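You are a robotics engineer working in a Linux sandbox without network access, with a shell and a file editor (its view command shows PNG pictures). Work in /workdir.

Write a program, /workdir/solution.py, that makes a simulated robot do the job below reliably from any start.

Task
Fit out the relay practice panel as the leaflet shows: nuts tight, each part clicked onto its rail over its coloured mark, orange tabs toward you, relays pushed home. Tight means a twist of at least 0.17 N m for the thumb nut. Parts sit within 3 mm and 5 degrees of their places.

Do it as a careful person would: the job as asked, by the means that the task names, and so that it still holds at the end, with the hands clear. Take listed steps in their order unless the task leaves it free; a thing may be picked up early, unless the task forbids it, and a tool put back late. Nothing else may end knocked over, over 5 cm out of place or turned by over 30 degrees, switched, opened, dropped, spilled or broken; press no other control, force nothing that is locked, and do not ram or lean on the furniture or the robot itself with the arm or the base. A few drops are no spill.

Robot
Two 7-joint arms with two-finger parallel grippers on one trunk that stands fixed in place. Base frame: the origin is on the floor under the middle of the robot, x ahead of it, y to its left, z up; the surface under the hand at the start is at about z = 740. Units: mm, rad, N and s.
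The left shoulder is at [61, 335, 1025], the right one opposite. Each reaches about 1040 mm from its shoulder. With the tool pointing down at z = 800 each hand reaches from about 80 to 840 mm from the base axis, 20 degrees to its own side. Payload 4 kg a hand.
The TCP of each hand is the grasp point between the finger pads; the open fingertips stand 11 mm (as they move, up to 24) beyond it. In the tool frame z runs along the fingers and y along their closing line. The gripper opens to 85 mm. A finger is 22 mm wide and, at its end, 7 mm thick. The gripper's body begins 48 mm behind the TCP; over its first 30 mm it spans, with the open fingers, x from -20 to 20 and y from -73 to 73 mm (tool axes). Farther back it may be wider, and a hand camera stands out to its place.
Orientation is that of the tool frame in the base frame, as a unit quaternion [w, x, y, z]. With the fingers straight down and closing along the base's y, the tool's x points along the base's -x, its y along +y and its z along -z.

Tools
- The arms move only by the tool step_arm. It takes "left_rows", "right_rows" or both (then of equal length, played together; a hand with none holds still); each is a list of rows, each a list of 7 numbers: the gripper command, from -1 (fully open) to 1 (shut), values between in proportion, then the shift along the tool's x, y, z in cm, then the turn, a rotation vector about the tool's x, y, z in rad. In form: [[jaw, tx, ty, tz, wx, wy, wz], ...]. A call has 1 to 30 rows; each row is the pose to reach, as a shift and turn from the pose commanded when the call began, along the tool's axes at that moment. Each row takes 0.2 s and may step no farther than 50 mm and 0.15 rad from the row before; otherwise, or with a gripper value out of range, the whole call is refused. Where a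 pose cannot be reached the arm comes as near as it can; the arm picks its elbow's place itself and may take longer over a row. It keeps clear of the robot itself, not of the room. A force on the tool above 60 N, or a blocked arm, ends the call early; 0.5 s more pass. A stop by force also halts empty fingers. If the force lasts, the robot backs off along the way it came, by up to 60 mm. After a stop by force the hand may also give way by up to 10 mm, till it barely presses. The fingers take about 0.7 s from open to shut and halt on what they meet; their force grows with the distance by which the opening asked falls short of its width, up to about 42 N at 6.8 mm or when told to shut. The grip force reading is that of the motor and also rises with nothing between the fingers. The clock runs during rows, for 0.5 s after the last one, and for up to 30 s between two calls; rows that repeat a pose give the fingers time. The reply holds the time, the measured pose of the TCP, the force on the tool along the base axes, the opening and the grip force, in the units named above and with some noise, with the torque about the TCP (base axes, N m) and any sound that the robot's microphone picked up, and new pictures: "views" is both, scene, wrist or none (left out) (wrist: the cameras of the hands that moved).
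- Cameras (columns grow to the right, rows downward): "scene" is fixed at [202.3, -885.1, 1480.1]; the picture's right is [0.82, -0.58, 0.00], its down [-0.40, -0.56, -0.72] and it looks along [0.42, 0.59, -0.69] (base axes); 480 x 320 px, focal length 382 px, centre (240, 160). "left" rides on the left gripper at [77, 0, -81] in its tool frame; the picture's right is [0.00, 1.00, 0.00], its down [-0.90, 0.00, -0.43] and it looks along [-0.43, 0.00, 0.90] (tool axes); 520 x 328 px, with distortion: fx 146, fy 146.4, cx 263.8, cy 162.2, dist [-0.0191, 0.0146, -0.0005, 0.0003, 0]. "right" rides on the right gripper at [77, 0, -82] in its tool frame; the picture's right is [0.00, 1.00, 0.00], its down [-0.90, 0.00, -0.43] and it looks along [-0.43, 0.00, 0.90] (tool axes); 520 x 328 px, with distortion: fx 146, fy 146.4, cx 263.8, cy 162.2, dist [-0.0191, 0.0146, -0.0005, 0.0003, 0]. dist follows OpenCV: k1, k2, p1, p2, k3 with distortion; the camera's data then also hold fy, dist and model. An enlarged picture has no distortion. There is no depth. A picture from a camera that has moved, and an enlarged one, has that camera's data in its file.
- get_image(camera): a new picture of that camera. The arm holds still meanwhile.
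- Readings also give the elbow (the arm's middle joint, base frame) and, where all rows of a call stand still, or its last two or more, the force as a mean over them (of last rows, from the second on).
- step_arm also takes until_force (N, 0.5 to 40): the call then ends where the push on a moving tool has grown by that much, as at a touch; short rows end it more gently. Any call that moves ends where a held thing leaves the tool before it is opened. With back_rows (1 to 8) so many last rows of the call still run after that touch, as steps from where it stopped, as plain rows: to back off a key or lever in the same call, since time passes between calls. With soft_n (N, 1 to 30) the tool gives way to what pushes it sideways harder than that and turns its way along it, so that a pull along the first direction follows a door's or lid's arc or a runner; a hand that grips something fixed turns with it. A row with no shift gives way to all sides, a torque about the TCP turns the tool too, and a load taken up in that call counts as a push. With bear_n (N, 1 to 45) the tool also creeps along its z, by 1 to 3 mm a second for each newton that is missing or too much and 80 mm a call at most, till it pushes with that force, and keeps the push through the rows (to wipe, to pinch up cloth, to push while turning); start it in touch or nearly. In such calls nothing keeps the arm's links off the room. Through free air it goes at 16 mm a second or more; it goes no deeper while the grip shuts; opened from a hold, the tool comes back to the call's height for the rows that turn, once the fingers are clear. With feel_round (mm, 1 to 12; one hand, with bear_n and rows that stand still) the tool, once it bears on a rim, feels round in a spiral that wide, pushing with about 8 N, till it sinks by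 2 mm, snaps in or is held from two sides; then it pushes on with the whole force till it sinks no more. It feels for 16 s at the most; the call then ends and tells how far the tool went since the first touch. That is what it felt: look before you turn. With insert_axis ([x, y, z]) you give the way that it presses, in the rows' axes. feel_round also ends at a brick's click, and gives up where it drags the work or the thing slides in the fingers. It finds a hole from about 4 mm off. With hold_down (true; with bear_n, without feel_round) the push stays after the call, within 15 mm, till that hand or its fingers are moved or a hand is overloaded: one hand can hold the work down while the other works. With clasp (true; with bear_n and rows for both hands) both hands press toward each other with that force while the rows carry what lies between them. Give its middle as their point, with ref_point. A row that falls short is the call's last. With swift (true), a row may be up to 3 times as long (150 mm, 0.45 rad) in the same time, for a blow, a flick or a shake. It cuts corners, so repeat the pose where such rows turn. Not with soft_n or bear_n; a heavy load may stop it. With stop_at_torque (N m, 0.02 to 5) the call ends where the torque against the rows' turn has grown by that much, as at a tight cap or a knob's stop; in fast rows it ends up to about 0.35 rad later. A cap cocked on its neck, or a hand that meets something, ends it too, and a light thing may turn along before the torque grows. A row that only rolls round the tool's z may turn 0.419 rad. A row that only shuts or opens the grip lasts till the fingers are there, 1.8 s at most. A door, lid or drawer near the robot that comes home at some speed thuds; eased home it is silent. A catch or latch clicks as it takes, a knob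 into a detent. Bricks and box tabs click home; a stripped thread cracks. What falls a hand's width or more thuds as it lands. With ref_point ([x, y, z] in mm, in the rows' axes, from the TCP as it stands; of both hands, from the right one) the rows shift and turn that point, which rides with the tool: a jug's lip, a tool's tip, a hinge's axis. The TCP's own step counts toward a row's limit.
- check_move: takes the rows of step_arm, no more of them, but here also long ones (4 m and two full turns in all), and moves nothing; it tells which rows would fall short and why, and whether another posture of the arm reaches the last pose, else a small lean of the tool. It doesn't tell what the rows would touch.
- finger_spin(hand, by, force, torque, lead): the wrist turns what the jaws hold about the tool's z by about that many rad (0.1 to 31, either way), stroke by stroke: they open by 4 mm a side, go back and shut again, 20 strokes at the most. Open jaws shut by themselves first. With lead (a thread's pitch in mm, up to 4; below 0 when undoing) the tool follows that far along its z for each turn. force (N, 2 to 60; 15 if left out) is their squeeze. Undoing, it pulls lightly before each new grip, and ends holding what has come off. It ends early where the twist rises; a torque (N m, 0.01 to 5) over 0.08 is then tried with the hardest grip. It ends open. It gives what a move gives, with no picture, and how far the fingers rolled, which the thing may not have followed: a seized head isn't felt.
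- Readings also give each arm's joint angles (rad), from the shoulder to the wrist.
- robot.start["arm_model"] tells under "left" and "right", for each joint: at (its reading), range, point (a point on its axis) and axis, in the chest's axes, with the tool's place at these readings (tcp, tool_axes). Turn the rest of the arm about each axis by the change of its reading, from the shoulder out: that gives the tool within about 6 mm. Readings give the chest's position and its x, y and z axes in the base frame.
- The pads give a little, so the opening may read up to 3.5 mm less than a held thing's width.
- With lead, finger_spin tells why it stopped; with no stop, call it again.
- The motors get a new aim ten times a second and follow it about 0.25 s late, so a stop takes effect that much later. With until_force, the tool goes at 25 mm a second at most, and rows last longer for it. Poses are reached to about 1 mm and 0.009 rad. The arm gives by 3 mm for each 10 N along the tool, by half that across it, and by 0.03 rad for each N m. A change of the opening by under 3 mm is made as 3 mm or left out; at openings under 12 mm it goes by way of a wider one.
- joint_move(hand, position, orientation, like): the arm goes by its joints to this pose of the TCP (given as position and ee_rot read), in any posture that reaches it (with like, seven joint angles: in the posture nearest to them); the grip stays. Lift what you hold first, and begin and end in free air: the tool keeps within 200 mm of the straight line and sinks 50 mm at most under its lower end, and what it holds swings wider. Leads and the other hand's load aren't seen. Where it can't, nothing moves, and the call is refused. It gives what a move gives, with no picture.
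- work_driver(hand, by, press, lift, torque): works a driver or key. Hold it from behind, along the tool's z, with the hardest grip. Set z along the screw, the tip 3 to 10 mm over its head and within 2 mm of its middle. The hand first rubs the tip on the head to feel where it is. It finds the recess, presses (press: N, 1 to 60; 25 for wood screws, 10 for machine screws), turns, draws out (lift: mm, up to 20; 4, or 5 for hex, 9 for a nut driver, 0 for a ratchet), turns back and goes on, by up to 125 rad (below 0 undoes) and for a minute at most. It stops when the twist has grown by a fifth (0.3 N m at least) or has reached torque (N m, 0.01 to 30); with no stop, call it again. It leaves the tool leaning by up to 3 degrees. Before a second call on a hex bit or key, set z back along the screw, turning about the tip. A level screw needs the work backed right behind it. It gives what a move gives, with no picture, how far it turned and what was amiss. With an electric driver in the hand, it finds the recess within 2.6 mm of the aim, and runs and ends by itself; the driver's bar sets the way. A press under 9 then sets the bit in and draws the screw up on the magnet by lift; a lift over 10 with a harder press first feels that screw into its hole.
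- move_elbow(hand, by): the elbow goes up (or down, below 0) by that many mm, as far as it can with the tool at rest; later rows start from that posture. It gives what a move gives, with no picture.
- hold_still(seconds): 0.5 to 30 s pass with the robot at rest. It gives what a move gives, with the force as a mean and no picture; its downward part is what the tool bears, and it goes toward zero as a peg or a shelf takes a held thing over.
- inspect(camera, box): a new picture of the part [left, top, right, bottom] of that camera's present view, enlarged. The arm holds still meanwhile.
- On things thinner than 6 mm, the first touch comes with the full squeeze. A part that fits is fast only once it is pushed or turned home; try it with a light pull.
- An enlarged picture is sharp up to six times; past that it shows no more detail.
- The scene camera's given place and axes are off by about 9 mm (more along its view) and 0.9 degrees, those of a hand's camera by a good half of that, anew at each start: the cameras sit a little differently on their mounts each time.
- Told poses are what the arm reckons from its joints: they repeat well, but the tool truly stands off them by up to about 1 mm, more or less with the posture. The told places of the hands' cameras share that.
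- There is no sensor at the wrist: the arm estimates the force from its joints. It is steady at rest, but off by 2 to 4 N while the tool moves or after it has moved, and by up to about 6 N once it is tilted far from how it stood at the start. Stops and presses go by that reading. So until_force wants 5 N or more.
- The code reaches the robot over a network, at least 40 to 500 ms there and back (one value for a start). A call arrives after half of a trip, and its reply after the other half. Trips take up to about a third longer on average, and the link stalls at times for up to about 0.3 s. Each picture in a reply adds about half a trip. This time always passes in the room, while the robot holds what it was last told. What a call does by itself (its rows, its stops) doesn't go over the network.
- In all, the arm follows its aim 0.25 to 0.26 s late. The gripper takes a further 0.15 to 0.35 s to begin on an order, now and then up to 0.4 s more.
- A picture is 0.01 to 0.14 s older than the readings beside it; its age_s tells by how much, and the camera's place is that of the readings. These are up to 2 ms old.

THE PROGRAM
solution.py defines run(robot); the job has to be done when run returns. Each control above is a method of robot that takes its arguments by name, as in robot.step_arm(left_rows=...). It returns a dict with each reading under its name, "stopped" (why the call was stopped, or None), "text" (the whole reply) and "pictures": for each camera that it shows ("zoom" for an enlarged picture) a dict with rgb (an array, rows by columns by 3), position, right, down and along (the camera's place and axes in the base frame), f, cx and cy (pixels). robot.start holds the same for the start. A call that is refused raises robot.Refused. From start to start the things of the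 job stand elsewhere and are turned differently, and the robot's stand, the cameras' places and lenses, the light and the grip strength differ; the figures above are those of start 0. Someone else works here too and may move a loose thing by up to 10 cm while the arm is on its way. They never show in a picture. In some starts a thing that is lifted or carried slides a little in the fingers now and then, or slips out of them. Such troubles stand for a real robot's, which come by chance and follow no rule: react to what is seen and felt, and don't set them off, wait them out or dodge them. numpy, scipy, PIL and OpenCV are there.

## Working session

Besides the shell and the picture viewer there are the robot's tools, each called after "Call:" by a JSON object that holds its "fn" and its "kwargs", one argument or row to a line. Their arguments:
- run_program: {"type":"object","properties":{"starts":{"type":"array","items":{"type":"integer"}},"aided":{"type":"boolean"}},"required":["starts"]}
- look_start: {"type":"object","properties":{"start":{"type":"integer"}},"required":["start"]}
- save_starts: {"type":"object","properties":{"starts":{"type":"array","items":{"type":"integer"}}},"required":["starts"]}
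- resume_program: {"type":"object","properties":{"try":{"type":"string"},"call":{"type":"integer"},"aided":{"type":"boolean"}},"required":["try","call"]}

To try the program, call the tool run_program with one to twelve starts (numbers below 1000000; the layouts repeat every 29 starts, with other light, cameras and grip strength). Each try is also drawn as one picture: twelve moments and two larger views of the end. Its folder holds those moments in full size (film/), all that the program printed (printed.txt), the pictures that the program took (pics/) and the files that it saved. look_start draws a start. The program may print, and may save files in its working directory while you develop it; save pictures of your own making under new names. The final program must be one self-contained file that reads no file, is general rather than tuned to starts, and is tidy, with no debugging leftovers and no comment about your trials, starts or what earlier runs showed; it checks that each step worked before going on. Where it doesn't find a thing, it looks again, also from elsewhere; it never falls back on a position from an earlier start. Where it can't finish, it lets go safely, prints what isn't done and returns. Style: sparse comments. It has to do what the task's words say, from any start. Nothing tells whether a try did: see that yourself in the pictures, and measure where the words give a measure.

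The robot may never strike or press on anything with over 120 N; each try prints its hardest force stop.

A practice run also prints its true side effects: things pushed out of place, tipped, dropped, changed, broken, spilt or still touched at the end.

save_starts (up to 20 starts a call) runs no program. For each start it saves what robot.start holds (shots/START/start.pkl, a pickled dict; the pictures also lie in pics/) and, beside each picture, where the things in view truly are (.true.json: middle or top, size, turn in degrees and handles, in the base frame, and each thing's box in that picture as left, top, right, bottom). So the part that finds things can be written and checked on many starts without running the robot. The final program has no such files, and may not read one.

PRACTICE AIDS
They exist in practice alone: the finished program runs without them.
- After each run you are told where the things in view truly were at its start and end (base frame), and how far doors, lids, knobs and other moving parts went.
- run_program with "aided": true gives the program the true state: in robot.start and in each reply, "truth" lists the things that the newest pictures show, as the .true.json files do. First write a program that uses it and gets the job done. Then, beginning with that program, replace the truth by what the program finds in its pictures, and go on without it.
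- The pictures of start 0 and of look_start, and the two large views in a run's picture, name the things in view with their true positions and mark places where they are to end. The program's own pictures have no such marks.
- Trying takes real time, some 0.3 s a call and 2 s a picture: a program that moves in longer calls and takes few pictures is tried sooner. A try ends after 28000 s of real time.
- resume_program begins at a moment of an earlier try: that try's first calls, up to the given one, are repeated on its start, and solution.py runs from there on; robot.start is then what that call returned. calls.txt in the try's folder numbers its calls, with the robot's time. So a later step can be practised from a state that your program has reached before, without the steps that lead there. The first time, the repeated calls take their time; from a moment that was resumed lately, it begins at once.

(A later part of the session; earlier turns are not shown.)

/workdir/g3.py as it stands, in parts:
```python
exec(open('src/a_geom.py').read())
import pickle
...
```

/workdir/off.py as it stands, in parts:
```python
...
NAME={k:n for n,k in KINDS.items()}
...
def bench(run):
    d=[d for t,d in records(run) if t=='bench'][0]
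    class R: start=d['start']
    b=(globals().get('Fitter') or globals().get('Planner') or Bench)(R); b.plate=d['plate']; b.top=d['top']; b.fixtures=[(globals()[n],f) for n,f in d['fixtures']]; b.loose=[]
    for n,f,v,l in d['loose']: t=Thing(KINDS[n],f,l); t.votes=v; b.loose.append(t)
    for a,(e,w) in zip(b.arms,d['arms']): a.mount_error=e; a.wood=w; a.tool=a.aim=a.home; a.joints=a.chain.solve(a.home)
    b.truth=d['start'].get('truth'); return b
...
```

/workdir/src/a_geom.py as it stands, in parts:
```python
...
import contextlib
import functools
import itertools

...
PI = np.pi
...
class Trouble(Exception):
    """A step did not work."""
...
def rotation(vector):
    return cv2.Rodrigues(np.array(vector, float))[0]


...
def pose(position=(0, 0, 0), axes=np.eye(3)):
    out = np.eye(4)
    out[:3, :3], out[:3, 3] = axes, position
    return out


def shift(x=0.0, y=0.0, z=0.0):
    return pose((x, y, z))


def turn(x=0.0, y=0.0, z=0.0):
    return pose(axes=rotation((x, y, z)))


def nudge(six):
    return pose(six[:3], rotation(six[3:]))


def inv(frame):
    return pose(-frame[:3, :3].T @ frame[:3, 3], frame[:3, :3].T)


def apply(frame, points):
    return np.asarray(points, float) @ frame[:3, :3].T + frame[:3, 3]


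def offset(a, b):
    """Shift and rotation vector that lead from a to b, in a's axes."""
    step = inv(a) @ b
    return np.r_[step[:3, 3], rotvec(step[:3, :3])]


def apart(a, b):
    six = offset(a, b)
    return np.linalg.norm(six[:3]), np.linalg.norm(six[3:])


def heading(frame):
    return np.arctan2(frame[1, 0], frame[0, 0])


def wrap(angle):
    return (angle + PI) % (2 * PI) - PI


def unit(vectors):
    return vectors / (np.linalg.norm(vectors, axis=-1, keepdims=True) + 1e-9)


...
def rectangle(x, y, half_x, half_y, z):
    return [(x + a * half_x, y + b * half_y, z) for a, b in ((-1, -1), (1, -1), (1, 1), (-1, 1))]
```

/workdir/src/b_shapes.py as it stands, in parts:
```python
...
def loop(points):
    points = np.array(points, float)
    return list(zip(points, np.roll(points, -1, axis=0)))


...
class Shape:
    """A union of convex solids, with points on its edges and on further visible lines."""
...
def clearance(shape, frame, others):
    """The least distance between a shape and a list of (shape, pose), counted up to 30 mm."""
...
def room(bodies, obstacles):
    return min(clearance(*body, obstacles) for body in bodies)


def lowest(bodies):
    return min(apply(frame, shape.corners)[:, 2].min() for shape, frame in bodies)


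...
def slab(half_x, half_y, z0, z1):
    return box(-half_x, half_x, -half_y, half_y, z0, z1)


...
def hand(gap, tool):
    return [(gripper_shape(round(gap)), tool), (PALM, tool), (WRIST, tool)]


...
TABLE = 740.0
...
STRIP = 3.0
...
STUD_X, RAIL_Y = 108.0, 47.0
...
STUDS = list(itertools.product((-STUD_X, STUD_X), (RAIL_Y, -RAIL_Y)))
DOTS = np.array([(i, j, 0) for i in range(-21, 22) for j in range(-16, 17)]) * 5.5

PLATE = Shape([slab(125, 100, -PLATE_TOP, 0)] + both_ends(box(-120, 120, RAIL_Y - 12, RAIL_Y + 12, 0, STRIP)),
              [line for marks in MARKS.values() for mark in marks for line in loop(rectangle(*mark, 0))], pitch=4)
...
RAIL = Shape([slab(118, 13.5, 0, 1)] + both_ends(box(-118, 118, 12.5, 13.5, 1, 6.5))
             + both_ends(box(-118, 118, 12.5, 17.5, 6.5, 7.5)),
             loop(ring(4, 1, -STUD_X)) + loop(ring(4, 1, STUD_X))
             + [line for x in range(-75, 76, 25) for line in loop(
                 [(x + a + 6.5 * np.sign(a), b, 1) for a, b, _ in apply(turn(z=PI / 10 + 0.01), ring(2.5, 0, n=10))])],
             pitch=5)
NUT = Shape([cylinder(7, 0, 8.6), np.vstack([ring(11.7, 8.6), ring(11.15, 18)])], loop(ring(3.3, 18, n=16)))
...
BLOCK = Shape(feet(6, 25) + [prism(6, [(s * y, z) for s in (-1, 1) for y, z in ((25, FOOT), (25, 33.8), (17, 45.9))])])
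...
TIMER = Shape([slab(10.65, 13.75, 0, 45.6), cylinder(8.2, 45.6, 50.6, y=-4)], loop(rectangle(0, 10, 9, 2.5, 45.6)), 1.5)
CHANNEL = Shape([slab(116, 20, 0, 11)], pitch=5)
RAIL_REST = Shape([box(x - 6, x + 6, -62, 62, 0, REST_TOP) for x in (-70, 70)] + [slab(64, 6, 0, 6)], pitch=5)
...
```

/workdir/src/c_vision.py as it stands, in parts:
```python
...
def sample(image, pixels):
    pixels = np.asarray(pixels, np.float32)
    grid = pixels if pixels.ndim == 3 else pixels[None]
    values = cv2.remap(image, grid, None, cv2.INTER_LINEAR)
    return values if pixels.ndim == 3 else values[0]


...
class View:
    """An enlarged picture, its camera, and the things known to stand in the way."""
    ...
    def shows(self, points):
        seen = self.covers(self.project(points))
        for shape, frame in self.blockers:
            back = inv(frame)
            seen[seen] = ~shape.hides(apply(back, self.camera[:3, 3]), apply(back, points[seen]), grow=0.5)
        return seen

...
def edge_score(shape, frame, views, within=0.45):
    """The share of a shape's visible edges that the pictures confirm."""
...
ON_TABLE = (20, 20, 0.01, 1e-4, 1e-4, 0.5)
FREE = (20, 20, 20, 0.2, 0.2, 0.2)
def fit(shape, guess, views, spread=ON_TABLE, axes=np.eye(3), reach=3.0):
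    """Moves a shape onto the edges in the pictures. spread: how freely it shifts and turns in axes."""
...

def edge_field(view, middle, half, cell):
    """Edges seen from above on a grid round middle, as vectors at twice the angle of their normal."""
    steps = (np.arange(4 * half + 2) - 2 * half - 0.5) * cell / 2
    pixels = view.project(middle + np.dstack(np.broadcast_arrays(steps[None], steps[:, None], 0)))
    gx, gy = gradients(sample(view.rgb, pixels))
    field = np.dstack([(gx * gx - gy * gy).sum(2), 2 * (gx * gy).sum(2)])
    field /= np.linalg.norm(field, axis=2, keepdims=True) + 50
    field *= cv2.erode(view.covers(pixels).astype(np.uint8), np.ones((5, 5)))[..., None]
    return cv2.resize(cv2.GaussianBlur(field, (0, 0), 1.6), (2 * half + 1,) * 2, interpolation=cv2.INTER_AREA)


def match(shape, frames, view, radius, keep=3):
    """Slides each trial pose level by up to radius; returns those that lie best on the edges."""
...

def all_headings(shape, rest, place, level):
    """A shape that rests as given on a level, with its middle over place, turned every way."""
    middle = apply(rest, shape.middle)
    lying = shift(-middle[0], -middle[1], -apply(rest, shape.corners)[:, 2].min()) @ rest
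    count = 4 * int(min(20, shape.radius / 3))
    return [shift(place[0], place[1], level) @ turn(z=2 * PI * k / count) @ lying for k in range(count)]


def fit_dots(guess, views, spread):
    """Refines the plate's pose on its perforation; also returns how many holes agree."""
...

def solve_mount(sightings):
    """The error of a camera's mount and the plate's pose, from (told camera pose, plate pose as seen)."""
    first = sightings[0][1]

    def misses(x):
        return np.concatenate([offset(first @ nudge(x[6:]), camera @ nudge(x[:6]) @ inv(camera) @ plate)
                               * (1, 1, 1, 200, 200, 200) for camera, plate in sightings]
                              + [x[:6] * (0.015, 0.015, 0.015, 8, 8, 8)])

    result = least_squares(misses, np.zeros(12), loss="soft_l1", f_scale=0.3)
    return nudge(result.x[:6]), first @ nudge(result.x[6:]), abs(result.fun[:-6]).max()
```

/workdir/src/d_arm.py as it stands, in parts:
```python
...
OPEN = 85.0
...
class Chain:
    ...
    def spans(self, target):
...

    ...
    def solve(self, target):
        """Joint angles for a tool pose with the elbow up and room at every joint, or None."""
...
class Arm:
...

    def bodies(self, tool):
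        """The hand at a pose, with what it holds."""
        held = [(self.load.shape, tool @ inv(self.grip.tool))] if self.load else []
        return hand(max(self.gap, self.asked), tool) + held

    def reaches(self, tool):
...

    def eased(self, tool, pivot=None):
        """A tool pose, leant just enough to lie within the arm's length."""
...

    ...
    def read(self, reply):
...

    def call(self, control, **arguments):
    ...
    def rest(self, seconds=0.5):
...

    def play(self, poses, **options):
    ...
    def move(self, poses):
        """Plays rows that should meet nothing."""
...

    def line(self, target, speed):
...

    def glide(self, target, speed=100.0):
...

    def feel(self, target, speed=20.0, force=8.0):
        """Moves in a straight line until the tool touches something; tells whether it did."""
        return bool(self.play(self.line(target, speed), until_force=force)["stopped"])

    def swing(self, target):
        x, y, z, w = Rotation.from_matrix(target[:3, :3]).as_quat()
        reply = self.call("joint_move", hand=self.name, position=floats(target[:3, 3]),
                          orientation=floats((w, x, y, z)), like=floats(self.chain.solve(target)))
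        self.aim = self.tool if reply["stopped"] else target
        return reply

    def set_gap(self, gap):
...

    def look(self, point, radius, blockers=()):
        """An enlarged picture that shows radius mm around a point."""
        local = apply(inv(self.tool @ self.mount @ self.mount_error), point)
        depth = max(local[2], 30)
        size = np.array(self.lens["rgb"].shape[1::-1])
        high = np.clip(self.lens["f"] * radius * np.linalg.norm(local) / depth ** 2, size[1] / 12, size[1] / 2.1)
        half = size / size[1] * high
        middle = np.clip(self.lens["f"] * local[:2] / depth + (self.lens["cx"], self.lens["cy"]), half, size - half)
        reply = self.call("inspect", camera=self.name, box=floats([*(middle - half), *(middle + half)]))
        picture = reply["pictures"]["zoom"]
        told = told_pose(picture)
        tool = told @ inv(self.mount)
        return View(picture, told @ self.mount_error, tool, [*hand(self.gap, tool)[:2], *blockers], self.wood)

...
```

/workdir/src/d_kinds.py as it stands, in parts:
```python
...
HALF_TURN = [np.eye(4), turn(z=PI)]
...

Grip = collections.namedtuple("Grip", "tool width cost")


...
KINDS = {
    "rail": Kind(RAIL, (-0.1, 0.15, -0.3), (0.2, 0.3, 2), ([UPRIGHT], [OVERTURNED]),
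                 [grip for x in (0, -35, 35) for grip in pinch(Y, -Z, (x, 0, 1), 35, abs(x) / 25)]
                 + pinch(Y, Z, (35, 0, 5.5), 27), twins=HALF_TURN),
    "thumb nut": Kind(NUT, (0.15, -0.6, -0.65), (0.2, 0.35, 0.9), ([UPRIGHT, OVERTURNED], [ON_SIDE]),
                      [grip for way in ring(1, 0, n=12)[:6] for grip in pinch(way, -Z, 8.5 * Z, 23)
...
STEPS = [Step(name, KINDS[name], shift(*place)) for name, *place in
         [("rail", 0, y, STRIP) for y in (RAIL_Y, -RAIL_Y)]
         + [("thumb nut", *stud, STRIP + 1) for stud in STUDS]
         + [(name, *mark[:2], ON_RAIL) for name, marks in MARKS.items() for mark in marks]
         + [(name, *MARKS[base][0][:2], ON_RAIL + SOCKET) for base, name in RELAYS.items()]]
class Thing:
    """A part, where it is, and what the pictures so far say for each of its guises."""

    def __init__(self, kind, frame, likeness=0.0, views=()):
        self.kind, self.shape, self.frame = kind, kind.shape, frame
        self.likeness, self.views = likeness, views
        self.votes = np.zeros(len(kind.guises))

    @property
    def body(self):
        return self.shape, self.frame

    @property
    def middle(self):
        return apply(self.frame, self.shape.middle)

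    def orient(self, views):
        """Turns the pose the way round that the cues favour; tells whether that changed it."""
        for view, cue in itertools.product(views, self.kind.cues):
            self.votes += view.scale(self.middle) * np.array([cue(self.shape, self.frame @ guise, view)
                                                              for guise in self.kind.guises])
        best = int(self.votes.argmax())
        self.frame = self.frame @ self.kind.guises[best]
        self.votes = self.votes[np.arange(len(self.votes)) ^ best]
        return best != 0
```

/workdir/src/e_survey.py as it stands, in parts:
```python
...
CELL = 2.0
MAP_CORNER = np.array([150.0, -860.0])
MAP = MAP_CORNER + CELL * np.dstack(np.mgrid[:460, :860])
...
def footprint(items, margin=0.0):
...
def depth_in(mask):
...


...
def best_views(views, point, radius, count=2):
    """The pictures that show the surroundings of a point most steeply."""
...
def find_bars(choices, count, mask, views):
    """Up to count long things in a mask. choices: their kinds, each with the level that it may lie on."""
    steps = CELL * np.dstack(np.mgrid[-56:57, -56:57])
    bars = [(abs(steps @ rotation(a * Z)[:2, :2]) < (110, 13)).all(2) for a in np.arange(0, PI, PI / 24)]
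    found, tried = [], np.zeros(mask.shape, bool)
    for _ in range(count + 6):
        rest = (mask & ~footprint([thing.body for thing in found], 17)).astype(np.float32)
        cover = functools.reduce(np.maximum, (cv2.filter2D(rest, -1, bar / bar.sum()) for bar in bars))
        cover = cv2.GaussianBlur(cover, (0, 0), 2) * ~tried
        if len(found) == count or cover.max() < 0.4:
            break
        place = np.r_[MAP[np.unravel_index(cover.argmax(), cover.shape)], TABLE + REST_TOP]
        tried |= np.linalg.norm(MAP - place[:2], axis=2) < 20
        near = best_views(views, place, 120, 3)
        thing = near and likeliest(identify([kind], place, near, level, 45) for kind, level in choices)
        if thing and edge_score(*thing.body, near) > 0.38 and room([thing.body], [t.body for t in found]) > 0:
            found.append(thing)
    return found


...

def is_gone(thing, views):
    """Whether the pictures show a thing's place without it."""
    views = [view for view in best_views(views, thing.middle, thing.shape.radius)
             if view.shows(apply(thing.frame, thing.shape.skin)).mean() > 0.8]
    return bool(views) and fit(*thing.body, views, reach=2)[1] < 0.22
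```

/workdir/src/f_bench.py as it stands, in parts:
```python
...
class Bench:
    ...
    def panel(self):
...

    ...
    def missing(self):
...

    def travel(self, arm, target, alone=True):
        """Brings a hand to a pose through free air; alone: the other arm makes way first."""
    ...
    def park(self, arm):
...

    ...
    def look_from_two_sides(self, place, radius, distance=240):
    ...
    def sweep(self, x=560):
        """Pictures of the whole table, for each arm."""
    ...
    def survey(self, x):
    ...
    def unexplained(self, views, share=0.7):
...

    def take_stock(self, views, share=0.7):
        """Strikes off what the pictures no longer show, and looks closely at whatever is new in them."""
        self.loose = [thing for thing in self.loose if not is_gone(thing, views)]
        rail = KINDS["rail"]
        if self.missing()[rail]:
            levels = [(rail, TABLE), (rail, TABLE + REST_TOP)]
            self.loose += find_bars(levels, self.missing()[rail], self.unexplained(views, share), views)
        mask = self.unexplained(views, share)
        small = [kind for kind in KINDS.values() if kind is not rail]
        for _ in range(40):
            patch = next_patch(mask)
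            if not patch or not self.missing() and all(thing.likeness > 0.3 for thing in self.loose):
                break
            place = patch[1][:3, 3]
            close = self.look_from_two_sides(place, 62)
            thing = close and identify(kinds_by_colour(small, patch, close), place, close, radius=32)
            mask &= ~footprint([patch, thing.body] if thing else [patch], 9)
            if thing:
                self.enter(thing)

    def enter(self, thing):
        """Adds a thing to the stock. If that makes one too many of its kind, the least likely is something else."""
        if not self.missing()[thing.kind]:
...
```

View /workdir/runs/012_start0/film.png

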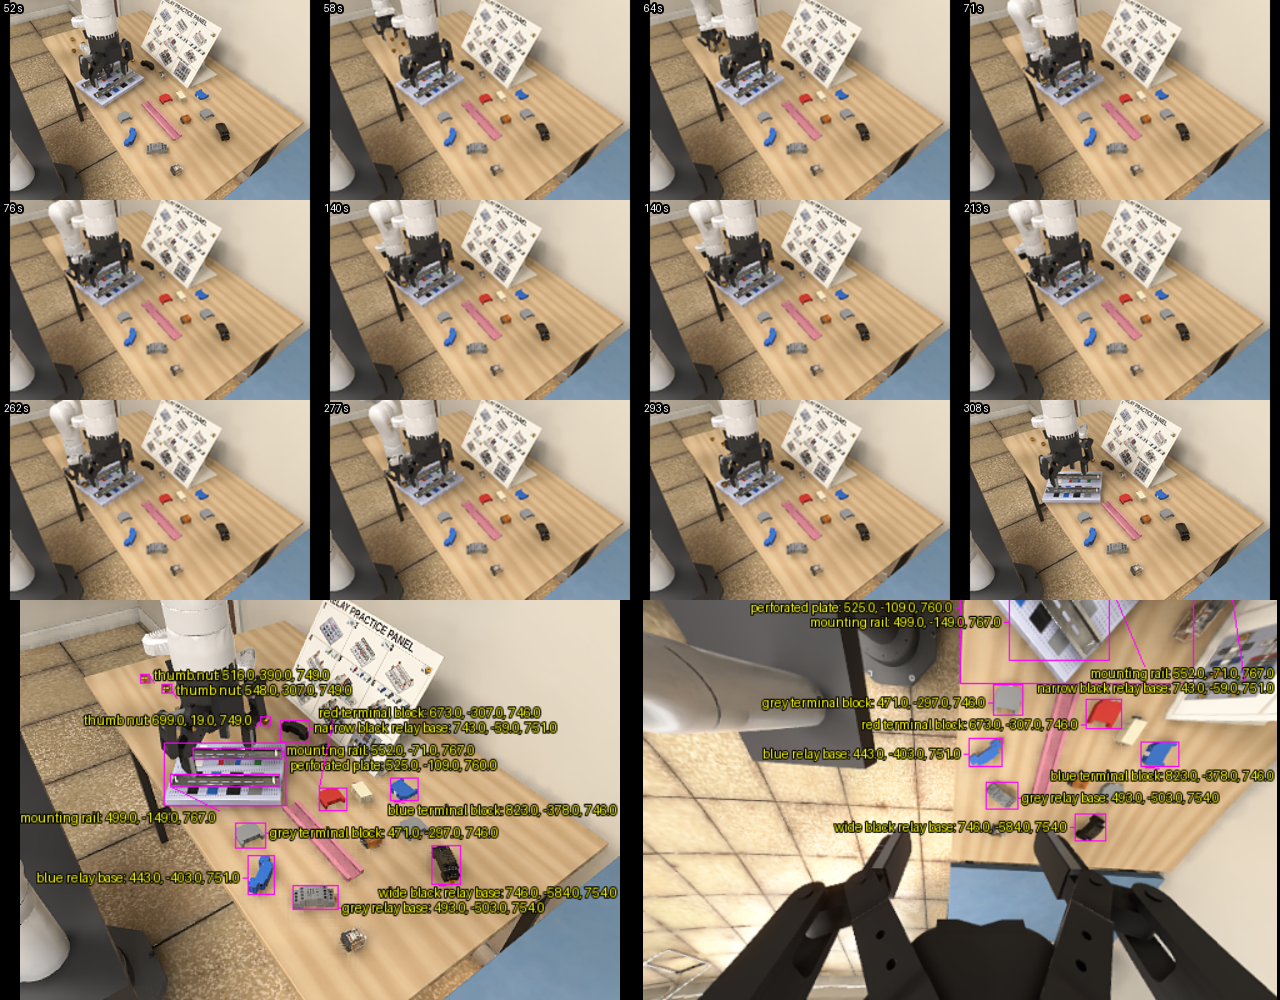

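```bash
cd /workdir; python3 - <<'EOF'
p='src/b_shapes.py'; s=open(p).read()
s=s.replace("CHANNEL = Shape([slab(116, 20, 0, 11)], pitch=5)","CHANNEL = Shape([slab(116, 20, 0, 11)], loop(rectangle(0, 0, 116, 10, 11)), pitch=5)")
open(p,'w').write(s)
p='src/e_survey.py'; s=open(p).read()
s=s.replace("edge_score(*thing.body, near) > 0.38","edge_score(*thing.body, near) > 0.27")
a=s.index("def is_gone")
s=s[:a]+'''def is_gone(thing, views):
    """Whether the pictures show that a thing no longer lies as it did."""
    views = [view for view in best_views(views, thing.middle, thing.shape.radius)
             if view.shows(apply(thing.frame, thing.shape.skin)).mean() > 0.7]
    if not views or (here := fit(*thing.body, views, reach=2)[1]) > 0.5:
        return False
    trials = match(thing.shape, all_headings(*thing.body, thing.middle, lowest([thing.body])), views[0], 22)
    return here < 0.18 or max(fit(thing.shape, frame, views)[1] for frame in trials) > 1.25 * here + 0.05
'''
open(p,'w').write(s)
p='src/f_bench.py'; s=open(p).read()
s=s.replace('''            if thing:
                self.enter(thing)
''','''            if thing:
                self.enter(thing)
                if thing.middle[2] > TABLE + 20:
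                    mask &= self.unexplained(views, share)
''')
s+='''
    def search(self, place):
        """Looks for what is missing: round a place first, then all over the table."""
        self.take_stock(self.look_from_two_sides(np.r_[place[:2], TABLE], 190, 340))
        if self.missing():
            views = sum(self.sweep().values(), [])
            self.take_stock(views)
            self.take_stock(views, 0.3)

    def find_plate(self, arm):
        """Updates the plate's pose from where the hand is; the plate is loose."""
        between = (self.plate[:3, 3] + np.r_[arm.tool[:2, 3], self.plate[2, 3]]) / 2
        view = arm.look(between, 100, self.panel()[5:] + arm.bodies(arm.tool)[3:])
        plate = track_plate(view, self.plate)
        if plate is None:
            raise Trouble("the plate is not where it was")
        self.plate = plate

    def search_plate(self):
        for view in self.look_from_two_sides(self.plate[:3, 3], 190, 340)[-1:]:
            self.plate, score = max(fit(PLATE, self.plate, [view]), search_plate(view, self.plate[:2, 3], TABLE, 120),
                                    key=lambda result: result[1])
'''
open(p,'w').write(s)
p='src/c_vision.py'; s=open(p).read()
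s=s.replace('''def solve_mount''','''def track_plate(view, guess):
    """The pose of a plate that has moved little, or None. The holes repeat, so the edges tell which is which."""
    frame, holes = max((fit_dots(trial, [view], FREE) for trial in (guess, fit(PLATE, guess, [view], reach=6)[0])),
                       key=lambda result: result[1])
    shifted = [frame @ shift(x * DOT_PITCH, y * DOT_PITCH) for x in (0, -1, 1) for y in (0, -1, 1)]
    scores = [edge_score(PLATE, trial, [view], 0.8) for trial in shifted]
    return shifted[np.argmax(scores)] if holes > 30 and max(scores) > 0.35 else None


def solve_mount''')
open(p,'w').write(s)
p='src/b_shapes.py'; s=open(p).read()
s=s.replace("DOTS = np","DOT_PITCH = 5.5\nDOTS = np").replace("17)]) * 5.5","17)]) * DOT_PITCH")
open(p,'w').write(s)
p='src/d_arm.py'; s=open(p).read()
a=s.index("    def feel"); b=s.index("    def swing")
s=s[:a]+'''    def feel(self, target, force=9.0):
        """Creeps toward a pose, aiming off by as much as the arm now lags; tells whether it touched something."""
        return bool(self.play(self.line(target @ inv(self.tool) @ self.aim, 20), until_force=force)["stopped"])

    def rise(self, by):
        return self.move([self.eased(row) for row in self.line(shift(z=by) @ self.aim, 90)])

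'''+s[b:]
s=s.replace('''        tool = told @ inv(self.mount)
        return View(picture, told @ self.mount_error, tool, [*hand(self.gap, tool)[:2], *blockers], self.wood)''','''        self.tool = told @ inv(self.mount)
        return View(picture, told @ self.mount_error, self.tool, [*hand(self.gap, self.tool)[:2], *blockers], self.wood)''')
s=s.replace('''    def bodies(self''','''    @property
    def held(self):
        return self.tool @ inv(self.grip.tool)

    def bodies(self''')
open(p,'w').write(s)
p='src/d_kinds.py'; s=open(p).read()
s=s.replace('''Grip = collections.namedtuple("Grip", "tool width cost")
''','''
@dataclasses.dataclass(eq=False)
class Grip:
    tool: np.ndarray
    width: float
    cost: float
''')
open(p,'w').write(s)
p='src/a_geom.py'; s=open(p).read()
s=s.replace("import functools\n","import dataclasses\nimport functools\n"); open(p,'w').write(s)
EOF
cat > src/g_plan.py <<'EOF'


# ---------------------------------------------------------------- planning

Hold = collections.namedtuple("Hold", "cost arm grip frame room")  # frame: the pose of the part
HAND_OVER, SET_ASIDE = 3.0, 12.0  # costs, on the scale of the grips' costs
BACK_OFF = shift(z=-60)
HANDLES = [shift(x, y, STRIP) @ grip.tool for x in (0, -106, 106) for y in (RAIL_Y, -RAIL_Y)
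           for grip in KINDS["rail"].grips if grip.cost == 0 and grip.tool[2, 2] < 0]


def cheapest(holds):
    return min(filter(None, holds), key=lambda hold: hold.cost, default=None)


@functools.lru_cache(None)
def go_together(a, b):
    """Whether two hands can have these grips on one part at once."""
    if a.tool[:3, 2] @ b.tool[:3, 2] > 0.1:
        return False
    return all(room(hand(a.width + open_a, a.tool @ shift(z=-back_a)),
                    hand(b.width + open_b, b.tool @ shift(z=-back_b))) > 2
               for open_a, back_a, open_b, back_b in ((0, 0, 0, 0), (12, 0, 14, 0), (12, 15, 0, 0), (0, 0, 14, 15)))


class Planner(Bench):
    """Chooses hands, grips and ways."""

    def __init__(self, robot):
        super().__init__(robot)
        self.setbacks = collections.Counter()

    def hold(self, arm, grip, frame, obstacles, tilt=0.85):
        """A hold on a part at a pose, if the hand gets there and has room to open."""
        tool = frame @ grip.tool
        if -tool[2, 2] < np.cos(tilt) or lowest(hand(grip.width, tool)) < TABLE + 1:
            return None
        if not arm.chain.spans(shift(z=55) @ tool) or not arm.reaches(tool):
            return None
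        free = min(room(hand(grip.width + 9, tool), obstacles), room(hand(grip.width, tool)[:1], obstacles))
        stretch = np.linalg.norm(apply(tool, arm.chain.wrist) - arm.chain.shoulder)
        cost = grip.cost + self.setbacks[arm, grip] + 0.4 * max(0, 6 - free) + 0.02 * max(0, stretch - 670)
        return Hold(cost, arm, grip, frame, free) if free > 0.7 else None

    def free_spots(self, near, radius, without=None, count=5):
        """Places on the table, well within reach, with room around them."""
        free = np.minimum(depth_in(~footprint(self.obstacles(without))), depth_in(self.top) - 10)
        merit = np.minimum(free, radius + 35) - 0.08 * np.linalg.norm(MAP - near[:2], axis=2)
        merit[(free < radius) | (abs(MAP - (500, 0)) > (190, 450)).any(2)] = -np.inf
        spots = []
        while len(spots) < count and merit.max() > -np.inf:
            spots.append(MAP[np.unravel_index(merit.argmax(), merit.shape)])
            merit[np.linalg.norm(MAP - spots[-1], axis=2) < 70] = -np.inf
        return spots

    def meeting(self, giver, given, taken, shape, spots):
        """A pose of a part in the air at which one hand can give it to the other."""
        taker = self.other(giver)
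        across = unit(given.tool[:3, 2] - taken.tool[:3, 2]) * taker.side
        lined_up = pose(axes=Rotation.align_vectors([Y], [across])[0].as_matrix()) @ pose(-shape.middle)
        turns = [turn(z=yaw) @ turn(y=roll) @ lined_up for yaw in (0, -0.5, 0.5) for roll in np.arange(16) * PI / 8]

        def ease(frame):
            a, b = (frame @ given.tool)[:3], (frame @ taken.tool)[:3]
            return (a + b)[:, 2] @ (0.3, 0, -1) + abs(a - b)[1, 2] + 0.2 * (a + b)[2, 0]

        turns, obstacles = sorted(turns, key=ease)[:-9:-1], self.obstacles(giver.load)
        for spot, turned in itertools.product(spots, turns):
            for height in (115, 190):
                frame = shift(*spot, TABLE + height) @ turned
                bodies = hand(given.width + 12, frame @ given.tool) + hand(taken.width + 14, frame @ taken.tool)
                if lowest(bodies) < TABLE + 30 or room(bodies + [(shape, frame)], obstacles) < 25:
                    continue
                if all(arm.reaches(frame @ grip.tool @ back) for back in (BACK_OFF, np.eye(4))
                       for arm, grip in ((taker, taken), (giver, given))):
                    return frame
                break
        return None

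    def ways(self, step, near):
        """Gives a function that tells the next hold, with the whole cost, from a grip on a part to its seat."""
        obstacles = self.obstacles()
        spots = self.free_spots(np.array([480, 0.5 * near[1]]), 15, count=3) + [(470, 0)]
        tilt = 0.06 if step.kind.shape is NUT else 0.56

        @functools.lru_cache(None)
        def way_on(arm, grip, hand_overs=2):
            if not hand_overs:
                return cheapest(self.hold(arm, grip, self.plate @ step.seat @ twin, obstacles, tilt)
                                for twin in step.kind.twins)
            best = way_on(arm, grip, hand_overs - 1)
            limit = best.cost if best else SET_ASIDE
            if limit < hand_overs * HAND_OVER + 0.5:
                return best
            grips = [g for g in step.kind.grips if hand_overs == 1 or g.cost < 1.5 and go_together(grip, g)]
            onward = filter(None, (way_on(self.other(arm), taken, hand_overs - 1) and
                                   (way_on(self.other(arm), taken, hand_overs - 1).cost + HAND_OVER, taken)
                                   for taken in grips))
            for cost, taken in sorted(onward, key=lambda item: item[0] + 0.1 * item[1].cost):
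                if cost < limit and go_together(grip, taken):
                    frame = self.meeting(arm, grip, taken, step.kind.shape, spots)
                    if frame is not None:
                        return Hold(cost, self.other(arm), taken, frame, 0)
            return best

        return way_on

    def picks(self, thing):
        obstacles = self.obstacles(thing)
        holds = (self.hold(arm, grip, thing.frame, obstacles) for arm in self.arms for grip in thing.kind.grips)
        return sorted(filter(None, holds), key=lambda hold: hold.cost)

    def best_pick(self, thing, way_on):
        best = None
        for hold in self.picks(thing)[:16]:
            if not best or hold.cost < best.cost:
                onward = way_on(hold.arm, hold.grip)
                best = cheapest([best, hold._replace(cost=hold.cost + (onward.cost if onward else SET_ASIDE))])
        return best

    def lay_down(self, arm, way_on):
        """Where to put down what a hand holds, if possible so that it can go on from there."""
        kind, obstacles, best = arm.load.kind, self.obstacles(), None
        rests = [rest @ twin for rest in kind.rests + kind.tumbles for twin in HALF_TURN]
        rests = [rest for rest in rests if (rest @ arm.grip.tool)[2, 2] < -0.6]
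        for spot in self.free_spots(np.array([460, 0.4 * arm.tool[1, 3]]), min(kind.shape.radius, 30) + 8, count=14):
            frames = [frame for rest in rests for frame in all_headings(kind.shape, rest, spot, TABLE, 8)
                      if clearance(kind.shape, frame, obstacles) > 8]
            hold = cheapest(self.hold(arm, arm.grip, frame, obstacles, 0.95) for frame in frames)
            if hold:
                again = way_on and self.best_pick(Thing(kind, hold.frame), way_on)
                best = cheapest([best, hold._replace(cost=again.cost if again else SET_ASIDE)])
                if best.cost < SET_ASIDE or not way_on:
                    break
        return best

    def slide_path(self, end_cost):
        """Poses through which the plate can slide, round what is in the way, to where end_cost is least."""
        def grid(half):
            return 4.0 * np.dstack(np.mgrid[-half:half + 1, -half:half + 1])

        def overlaps(mask, margin):
            local = sample(mask.astype(np.float32), (grid(85) + self.plate[:2, 3] - MAP_CORNER)[..., ::-1] / CELL)
            shapes = ((abs(grid(44) @ rotation(a * Z)[:2, :2]) < (125 + margin, 100 + margin)).all(2) for a in angles)
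            return np.array([cv2.filter2D(local, -1, np.float32(s))[45:-45, 45:-45] for s in shapes]).round(2)

        angles = wrap(np.arange(72) * PI / 36)
        places = grid(40) + self.plate[:2, 3]
        blocked = footprint(self.fixtures + [thing.body for thing in self.loose])
        blocked |= (depth_in(~self.top) > 45) | (MAP[..., 0] < 195)
        toll = 1 + 0.2 * overlaps(blocked, 10) + 4 * overlaps(blocked, 3) + 0.004 * overlaps(~self.top, 0)
        ahead = np.float32([end_cost(places, a) for a in angles]) + overlaps(~self.top, 5) + 3 * toll
        for _ in range(160):
            beside = ndimage.minimum_filter(ahead, footprint=ndimage.generate_binary_structure(3, 1), mode="nearest")
            beside[[0, -1]] = np.minimum(beside[[0, -1]], ahead[[-1, 0]])
            ahead = np.minimum(ahead, beside + toll)
        cells = [np.array([round(heading(self.plate) * 36 / PI), 40, 40])]
        while True:
            near = np.clip(cells[-1] + np.int_([0 * X, X, -X, Y, -Y, Z, -Z]), (-999, 0, 0), (999, 80, 80))
            best = ahead[near[:, 0] % 72, near[:, 1], near[:, 2]].argmin()
            if best == 0:
                break
            cells.append(near[best])
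        cells = np.array([(heading(self.plate) * 36 / PI, 40, 40)] * 2 + cells[1:] + cells[-1:] * 2)
        return [shift(*self.plate[:2, 3] + 4 * (xy - 40), self.plate[2, 3]) @ turn(z=k * PI / 36)
                for k, xy in ((row[0], row[1:]) for row in ndimage.uniform_filter1d(cells, 3, axis=0))]

    def stroke(self, path):
        """The hand, and the grip on a rail, that take the plate farthest along a path."""
        options = []
        obstacles = self.fixtures + [thing.body for thing in self.loose]
        on_plate = [body for body in self.panel() if body[0] is not RAIL]
        for arm, handle in itertools.product(self.arms, HANDLES):
            joints = arm.chain.solve(self.plate @ handle)
            if joints is None or room(hand(46, self.plate @ handle), on_plate) < 1.5:
                continue
            tools = []
            for frame in path:
                last, joints = joints, arm.chain.solve(frame @ handle)
                if joints is None or abs(joints - last)[6] > 1 or room(hand(46, frame @ handle), obstacles) < 5:
                    break
                tools.append(frame @ handle)
            options.append((len(tools) - abs(handle[0, 3]) / 200, arm, handle, tools))
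        if not any(option[3] for option in options):
            raise Trouble("no hand can take hold of the plate")
        return max(options, key=lambda option: option[0])[1:]
EOF
cat > src/h_work.py <<'EOF'


# ---------------------------------------------------------------- doing the job

HOVER = 95.0
NUT_TORQUE = 0.3
FACING = -PI / 2  # the plate's heading with the orange tabs toward the robot


class Fitter(Planner):
    """Works through the leaflet."""

    def __init__(self, robot):
        super().__init__(robot)
        self.last_place = np.array([500.0, 0, TABLE])
        self.chosen = []

    def fit_part(self, step):
        self.setbacks.clear()
        for _ in range(24):
            try:
                if self.advance(step):
                    return
            except Trouble:
                self.setbacks.update(self.chosen)
                self.recover()
        raise Trouble(f"the {step.name} would not go on")

    def advance(self, step):
        """Takes the next move toward fitting a part; tells whether it is fitted."""
        arm = next((arm for arm in self.arms if arm.load), None)
        if not arm:
            self.fetch(step)
            return False
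        way_on = self.ways(step, arm.tool[:3, 3]) if arm.load.kind is step.kind else None
        hold = way_on and way_on(arm, arm.grip)
        self.chosen = [(hold.arm, hold.grip)] if hold else []
        if not hold or hold.cost >= SET_ASIDE:
            self.set_aside(arm, way_on)
        elif hold.arm is not arm:
            self.hand_over(arm, hold)
        else:
            self.seat(step, hold)
            return True
        return False

    def recover(self):
        """Takes stock of the hands after a mishap and gets them clear."""
        for arm in self.arms:
            arm.rest()
            arm.aim = arm.tool
            if arm.load and arm.gap < 5:
                self.last_place, arm.load = arm.held[:3, 3], None
        for arm in sorted(self.arms, key=lambda arm: bool(arm.load)):
            other = self.other(arm)
            with contextlib.suppress(Trouble):
                if not arm.load and not arm.asked:
                    arm.set_gap(arm.gap + 10)
                if room(arm.bodies(arm.tool), other.bodies(other.tool)) < 25:
                    arm.glide(arm.tool @ BACK_OFF)
                elif arm.tool[2, 3] < TABLE + 150:
                    arm.rise(TABLE + 160 - arm.tool[2, 3])

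    def fetch(self, step):
        if self.missing():
            self.search(self.last_place)
        things = [thing for thing in self.loose if thing.kind is step.kind]
        if not things:
            raise Trouble(f"the {step.name} is not to be seen")
        way_on = self.ways(step, things[0].middle)
        options = [(self.best_pick(thing, way_on), thing) for thing in things]
        if not any(hold for hold, _ in options):
            neighbours = sorted(self.loose, key=lambda other: clearance(*things[0].body, [other.body]))[1:4]
            options = [(cheapest(self.picks(thing)), thing) for thing in neighbours]
        hold, thing = min(options, key=lambda option: option[0].cost if option[0] else np.inf, default=(None, None))
        if not hold:
            raise Trouble(f"the {step.name} cannot be taken hold of")
        self.chosen = [(hold.arm, hold.grip)]
        self.pick(thing, hold)

    def pick(self, thing, hold):
        arm, grip = hold.arm, hold.grip
        self.last_place = thing.middle
        arm.asked = min(grip.width + 9 + min(hold.room, 11), OPEN)
        self.travel(arm, arm.eased(shift(z=HOVER) @ thing.frame @ grip.tool))
        views = [arm.look(thing.middle, 105)]
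        gone = [other for other in self.loose if is_gone(other, views)]
        if not gone:
            arm.glide(shift(z=40) @ thing.frame @ grip.tool, 70)
            views.append(arm.look(thing.middle, thing.shape.radius + 8))
            gone = [thing] if is_gone(thing, views[1:]) else []
        if gone:
            self.loose = [other for other in self.loose if other not in gone]
            self.chosen = []
            raise Trouble("something has been moved")
        spread = ON_TABLE[:5] + (1e-4,) if thing.shape is NUT and abs(thing.frame[2, 2]) > 0.9 else ON_TABLE
        thing.frame = fit(*thing.body, views, spread)[0]
        tool = thing.frame @ grip.tool
        if (arm.feel(shift(z=8) @ tool) or arm.feel(tool)) and apart(arm.tool, tool)[0] > 2:
            self.loose.remove(thing)
            raise Trouble("the fingers met something")
        self.loose.remove(thing)
        self.take(arm, thing, grip)
        arm.rise(HOVER)
        self.check_load(arm)

    def take(self, arm, thing, grip):
        """Shuts the fingers on a part, which squares it up between them."""
        arm.set_gap(0)
        if abs(arm.gap - grip.width) > 3.5:
            raise Trouble("the fingers did not shut on the part as they should")
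        off = offset(thing.frame @ grip.tool, arm.tool) * (1, 0, 1, 0, 1, 0)
        arm.load, arm.grip = thing, Grip(grip.tool @ nudge(off), grip.width, grip.cost)

    def check_load(self, arm, helper=None):
        """Measures how a part lies in the fingers, with the other hand's camera too if that is near."""
        thing = arm.load
        middle, radius = apply(arm.held, thing.shape.middle), thing.shape.radius + 8
        views = [arm.look(middle, radius, hand(helper.gap, helper.tool) if helper else ())]
        if arm.gap < 5:
            raise Trouble("the part has slipped out")
        if helper:
            views.append(helper.look(middle, radius, hand(arm.gap, arm.tool)))
        thing.frame = fit_in_hand(thing.shape, arm.held, views)
        thing.orient(views)
        moved = apart(arm.held, thing.frame)
        arm.grip = Grip(inv(thing.frame) @ arm.tool, arm.grip.width, arm.grip.cost)
        return moved[0] < 2.5 and moved[1] < 0.06

    def hand_over(self, giver, hold):
        taker, thing = hold.arm, giver.load
        self.travel(giver, hold.frame @ giver.grip.tool)
        taker.asked = hold.grip.width + 14
        self.travel(taker, hold.frame @ hold.grip.tool @ BACK_OFF, alone=False)
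        if not self.check_load(giver, taker):
            return
        tool = thing.frame @ hold.grip.tool
        taker.glide(tool @ shift(z=-35), 70)
        if (taker.feel(tool @ shift(z=-20)) or taker.feel(tool)) and apart(taker.tool, tool)[0] > 2:
            raise Trouble("the hands met each other")
        self.take(taker, thing, hold.grip)
        giver.load = None
        giver.set_gap(giver.gap + 12)
        giver.glide(giver.aim @ BACK_OFF, 70)
        self.check_load(taker, giver)

    def set_aside(self, arm, way_on=None):
        hold = self.lay_down(arm, way_on)
        if not hold:
            raise Trouble("there is no room to put the part down")
        self.travel(arm, arm.eased(shift(z=HOVER) @ hold.frame @ arm.grip.tool))
        if not self.check_load(arm):
            return
        tool = hold.frame @ arm.grip.tool
        arm.glide(shift(z=25) @ tool, 70)
        arm.feel(shift(z=-6) @ tool, 6)
        arm.load.frame = hold.frame
        self.loose.append(arm.load)
        self.let_go(arm)

    def let_go(self, arm):
        arm.load = None
        arm.set_gap(arm.grip.width + 9)
        arm.rise(HOVER)

    def seat(self, step, hold):
        arm, thing = hold.arm, hold.arm.load
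        seat = inv(self.plate) @ hold.frame
        on_studs = thing.shape in (RAIL, NUT)
        clear = 21 if on_studs else 11
        # A terminal block comes down a little apart from its neighbour.
        aside = 3 if thing.shape is BLOCK else 0

        def tool(z, x=0.0, y=0.0):
            return self.plate @ shift(x, y, z) @ seat @ arm.grip.tool

        def height():
            return (inv(self.plate @ seat) @ arm.held)[2, 3]

        self.last_place = hold.frame[:3, 3]
        self.travel(arm, arm.eased(tool(HOVER, aside)))
        self.find_plate(arm)
        if not self.check_load(arm):
            raise Trouble("the part has shifted in the fingers")
        arm.glide(tool(55, aside), 70)
        if arm.feel(tool(clear + 8, aside)):
            raise Trouble("something is in the way over the plate")
        for x, y in ((0, 0), (0, 1), (0, -1), (1, 0), (-1, 0)):
            self.find_plate(arm)
            if not self.check_load(arm):
                raise Trouble("the part has shifted in the fingers")
            arm.feel(tool(clear + 4, x, y))
            arm.feel(tool(clear, x, y))
            unloaded = arm.force
            arm.feel(tool(-8, x, y), 6)
            if thing.shape is RAIL:
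                done = height() < 2.5
            elif thing.shape is NUT:
                done = height() < 10 and self.screw_down(arm, seat)
            else:
                done = height() < 7 and self.push_home(arm, unloaded)
            if done:
                break
            arm.glide(tool(clear + 8), 30)
        else:
            raise Trouble(f"the {step.name} does not go home")
        self.let_go(arm)
        self.check_seat(arm, thing, seat)

    def push_home(self, arm, unloaded):
        """Presses straight down, harder and harder, until the part is heard to snap in."""
        snapped = False
        for _ in range(14):
            load = arm.force - unloaded
            if load[2] > 50:
                break
            deeper = shift(*0.15 * load[:2], -min(4, (54 - load[2]) / 3)) @ arm.aim
            reply = arm.play(arm.line(deeper, 12) + [deeper])
            snapped = "snap" in reply["text"] or "click" in reply["text"]
            if snapped or reply["stopped"]:
                break
        arm.play(arm.line(arm.tool, 30))
        return snapped

    def screw_down(self, arm, seat):
        for _ in range(8):
            reply = arm.call("finger_spin", hand=arm.name, by=31, lead=1.0, torque=NUT_TORQUE)
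            arm.aim, arm.asked = arm.tool, arm.gap
            if reply["stopped"]:
                return True
        return False

    def check_seat(self, arm, thing, seat):
        thing.frame = seat
        self.fitted.append(thing)
        self.find_plate(arm)
        view = arm.look(apply(self.plate @ seat, thing.shape.middle), thing.shape.radius + 8, self.panel()[5:-1])
        frame, score = fit(thing.shape, self.plate @ seat, [view])
        return offset(self.plate @ seat, frame), score, view

    def slide_plate(self, end_cost, is_done):
        """Slides and turns the plate over the table by one of its rails."""
        for _ in range(10):
            if is_done():
                return
            try:
                path = self.slide_path(end_cost)
                arm, handle, tools = self.stroke(path)
                arm.asked = 46
                self.travel(arm, arm.eased(shift(z=HOVER) @ self.plate @ handle))
                self.find_plate(arm)
                arm.glide(shift(z=55) @ self.plate @ handle, 70)
                if arm.feel(self.plate @ handle) and apart(arm.tool, self.plate @ handle)[0] > 2:
                    raise Trouble("the fingers met something")
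                arm.set_gap(0)
                try:
                    if abs(arm.gap - 35) < 3.5:
                        arm.move(tools)
                finally:
                    self.plate = arm.tool @ inv(handle)
                arm.set_gap(46)
                arm.rise(HOVER)
                self.find_plate(arm)
            except Trouble:
                self.recover()
                self.search_plate()
        raise Trouble("the plate would not move into place")

    def draw_near(self):
        """Draws the plate in if a stud is beyond the reach of both hands."""
        def overreach(places, angle):
            studs = places[..., None, :] + np.array(STUDS) @ rotation(angle * Z)[:2, :2].T
            reach = np.minimum(*(np.linalg.norm(studs - arm.chain.shoulder[:2], axis=-1) for arm in self.arms))
            return np.maximum(reach.max(-1) - 685, 0)

        self.slide_plate(lambda places, angle: 3 * overreach(places, angle),
                         lambda: overreach(self.plate[:2, 3], heading(self.plate)) < 18)

    def turn_to_face(self):
        self.slide_plate(lambda places, angle: np.full(places.shape[:2], 2e4 * abs(wrap(angle - FACING))),
                         lambda: abs(wrap(heading(self.plate) - FACING)) < 0.08)

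    def work(self):
        self.survey(560)
        for step in STEPS:
            if step.kind.shape is NUT:
                self.draw_near()
            self.fit_part(step)
        self.turn_to_face()
        for arm in self.arms:
            self.park(arm)
EOF
python3 - <<'EOF'
p='/workdir/src/c_vision.py'; s=open(p).read()
s=s.replace("def all_headings(shape, rest, place, level):","def all_headings(shape, rest, place, level, count=0):").replace("    count = 4 * int","    count = count or 4 * int")
s=s.replace('''def edge_field''','''def fit_in_hand(shape, guess, views):
    """The pose of a part between the pads. One picture tells depth poorly, so that changes only on good evidence."""
    axes = views[0].tool[:3, :3]
    depth, pitch = (20, 0.2) if len(views) > 1 else (0.003, 1e-4)
    roll = 0.2 if shape is RAIL else 1e-4
    frame, score = fit(shape, guess, views, (20, 20, depth, 1e-4, pitch, roll), axes, 1.5)
    return frame


def edge_field''')
open(p,'w').write(s)
EOF
cat > g22.py <<'EOF'
exec(open('off.py').read())
short=lambda k:''.join(w[:2] for w in NAME[k].split())
for r in sorted(glob.glob('runs/01[89]_start*'))[int(sys.argv[1])::2]:
    if r.endswith('15'): continue
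    b=bench(r[5:]); out=[]; t0=time.time()
    def sl(end_cost,done):
        for _ in range(5):
            if done(): return
            t=time.time(); path=b.slide_path(end_cost); arm,h,tools=b.stroke(path); obs=b.fixtures+[t.body for t in b.loose]
            out.append('[slide %d/%d room %.0f %.0fs]'%(len(tools),len(path),min(clearance(PLATE,p,obs) for p in path),time.time()-t)); b.plate=tools[-1]@inv(h)
    b.slide_plate=sl
    for st in STEPS:
        if st.kind.shape is NUT: b.draw_near()
        th=[t for t in b.loose if t.kind is st.kind]
        if th:
            t=time.time(); w=b.ways(st,th[0].middle); o=[(b.best_pick(x,w),x) for x in th]; h,x=min(o,key=lambda o:o[0].cost if o[0] else 99)
            b.loose.remove(x); s='%s:%s'%(short(st.kind),'%s%.1f'%(h.arm.name[0],h.cost) if h else 'NONE')
            if h and h.cost>=12:
                h.arm.load,h.arm.grip=x,h.grip; d=b.lay_down(h.arm,w); h.arm.load=None; s+='>%s'%(d and '%.1f'%d.cost)
            out.append(s+('(%.0fs)'%(time.time()-t) if time.time()-t>4 else ''))
        b.fitted.append(Thing(st.kind,st.seat))
    b.turn_to_face()
    print(r[9:],'%.0fs'%(time.time()-t0),' '.join(out),flush=True)
EOF
export OMP_NUM_THREADS=1; timeout 550 python3 g22.py 0 > /tmp/a.txt 2>&1 & timeout 550 python3 g22.py 1; wait; cat /tmp/a.txt
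```

```text
start0 53s ra:l0.8 ra:l0.8 thnu:l1.6(9s) thnu:l1.6(7s) thnu:l1.6(7s) thnu:l12.9>1.6(6s) cibr:l0.0 eaba:l3.3 rebl:r3.0 grbl:r4.4 grbl:r6.4 blbl:r8.3 nablba:r4.6 blba:r3.3 wiblba:r5.0(5s) grba:r1.5 clre:r3.0 clre:r5.4 amre:r3.2 ti:r3.9 [slide 29/29 room 5 2s]
start11 55s ra:l0.8 ra:l0.8 [slide 15/15 room 5 3s] thnu:l1.6(18s) thnu:l1.6(7s) thnu:l2.0(6s) thnu:r2.0 cibr:l0.0 eaba:l3.9 rebl:r4.0 grbl:l4.4 grbl:r4.4 blbl:r4.4 nablba:l3.5 blba:r3.3 wiblba:r0.3 grba:r1.5 clre:l3.0 clre:r3.6 amre:r9.0 [slide 22/22 room 10 3s]
start20 48s ra:l1.0 ra:r3.6 [slide 9/9 room 20 3s] thnu:l12.0>2.0(5s) thnu:l12.0>2.3 thnu:l1.6(5s) thnu:l9.1(4s) cibr:l5.0 eaba:l3.3 rebl:r6.0 grbl:r4.4 grbl:r5.4 blbl:r4.9 nablba:l3.9 blba:r9.2 wiblba:r5.5 grba:r3.5 clre:r6.5 clre:NONE amre:r4.5 ti:r5.1 [slide 42/42 room 6 3s]
start3 48s ra:l0.8 ra:l0.8 thnu:l1.6(12s) thnu:l1.6(6s) thnu:l1.6(5s) thnu:l1.6(5s) cibr:l0.0 eaba:l3.3 rebl:r4.2 grbl:r4.4 grbl:r6.0 blbl:r4.4 nablba:r3.5 blba:r3.3 wiblba:l0.3 grba:r1.5 clre:r3.0 clre:r3.0 amre:l3.0
start5 47s ra:l0.8 ra:l0.8 thnu:l1.6(7s) thnu:l1.6(7s) thnu:l1.6(6s) thnu:l1.6 cibr:l0.0 eaba:l3.3 rebl:l3.0 grbl:r4.4 grbl:r4.4 blbl:r4.4 nablba:l3.5 blba:r3.3 wiblba:l0.3 grba:r1.5 clre:r3.0 clre:l3.6 amre:r3.0
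start7 40s ra:l0.8 ra:l0.8 thnu:l1.6(6s) thnu:l2.1(5s) thnu:l1.6(6s) thnu:l1.6 cibr:l0.0 eaba:l3.3 rebl:r3.0 grbl:l4.4 grbl:l5.4 blbl:r6.0 nablba:r3.5 blba:r3.3 wiblba:r2.6 grba:l1.5 clre:r3.1 clre:r4.7 amre:r3.0 ti:r3.0 [slide 41/41 room 5 4s]
start9 54s ra:l0.8 ra:l0.8 thnu:l1.6(9s) thnu:l1.6(8s) thnu:l1.6(7s) thnu:l1.6 cibr:l0.0 eaba:l3.3 rebl:r3.0 grbl:r4.4 grbl:r5.4 blbl:l4.4 nablba:l3.5 blba:l3.3 wiblba:l0.3 grba:r1.5 clre:l3.0 clre:r3.0 amre:r5.0 ti:r3.0 [slide 23/23 room 5 4s]
start10 72s ra:l0.8 ra:l0.8 thnu:l1.6(21s) thnu:l1.6(21s) thnu:l1.6(6s) thnu:l1.6(5s) cibr:l0.0 eaba:l3.3 rebl:r3.0 grbl:r4.4 grbl:r4.4 blbl:r4.4 nablba:l3.5 blba:l3.3 wiblba:r0.3 grba:r1.5 clre:l3.0 clre:r3.9 amre:l3.2
start26 51s ra:l0.8 ra:l0.8 thnu:l1.6(9s) thnu:l1.6(6s) thnu:l1.6(5s) thnu:l8.6(6s) cibr:l0.0 eaba:l3.3 rebl:r3.0 grbl:r4.4 grbl:r5.4 blbl:l4.4 nablba:l3.5 blba:r3.3 wiblba:r2.6 grba:r1.5 clre:r3.0 clre:r3.0 amre:r10.5 ti:l3.0 [slide 42/42 room 16 4s]
start4 40s ra:l0.8 ra:l0.8 thnu:l1.6(7s) thnu:l1.6(5s) thnu:l1.6(5s) thnu:l1.6 cibr:l0.0 eaba:l3.3 rebl:r5.0 grbl:l4.4 grbl:r4.4 blbl:l4.4 nablba:l3.5 blba:r3.3 wiblba:r0.3 grba:r1.5 clre:l3.0 clre:r3.0 amre:l3.0 ti:r3.0
start6 55s ra:r2.8 ra:l1.1 thnu:l2.2(11s) thnu:l1.6(9s) thnu:r1.6(7s) thnu:r10.1 cibr:l2.0 eaba:l3.7 rebl:r5.0 grbl:r7.1 grbl:r9.4(6s) blbl:r9.3 nablba:r0.5 blba:r0.3 wiblba:r0.3 grba:r1.5 clre:r3.0 clre:r3.1 amre:l3.0 ti:r12.2>4.2
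start8 51s ra:l0.8 ra:l0.8 thnu:r1.6(7s) thnu:l1.6(6s) thnu:l1.6(6s) thnu:l1.6 cibr:l0.0 eaba:l3.3 rebl:r3.0 grbl:r4.4 grbl:r4.4 blbl:r4.4 nablba:r3.5(6s) blba:r3.3 wiblba:r0.3 grba:l1.5 clre:r3.0 clre:r3.0 amre:r3.0 ti:r3.0 [slide 46/46 room 5 4s]
```

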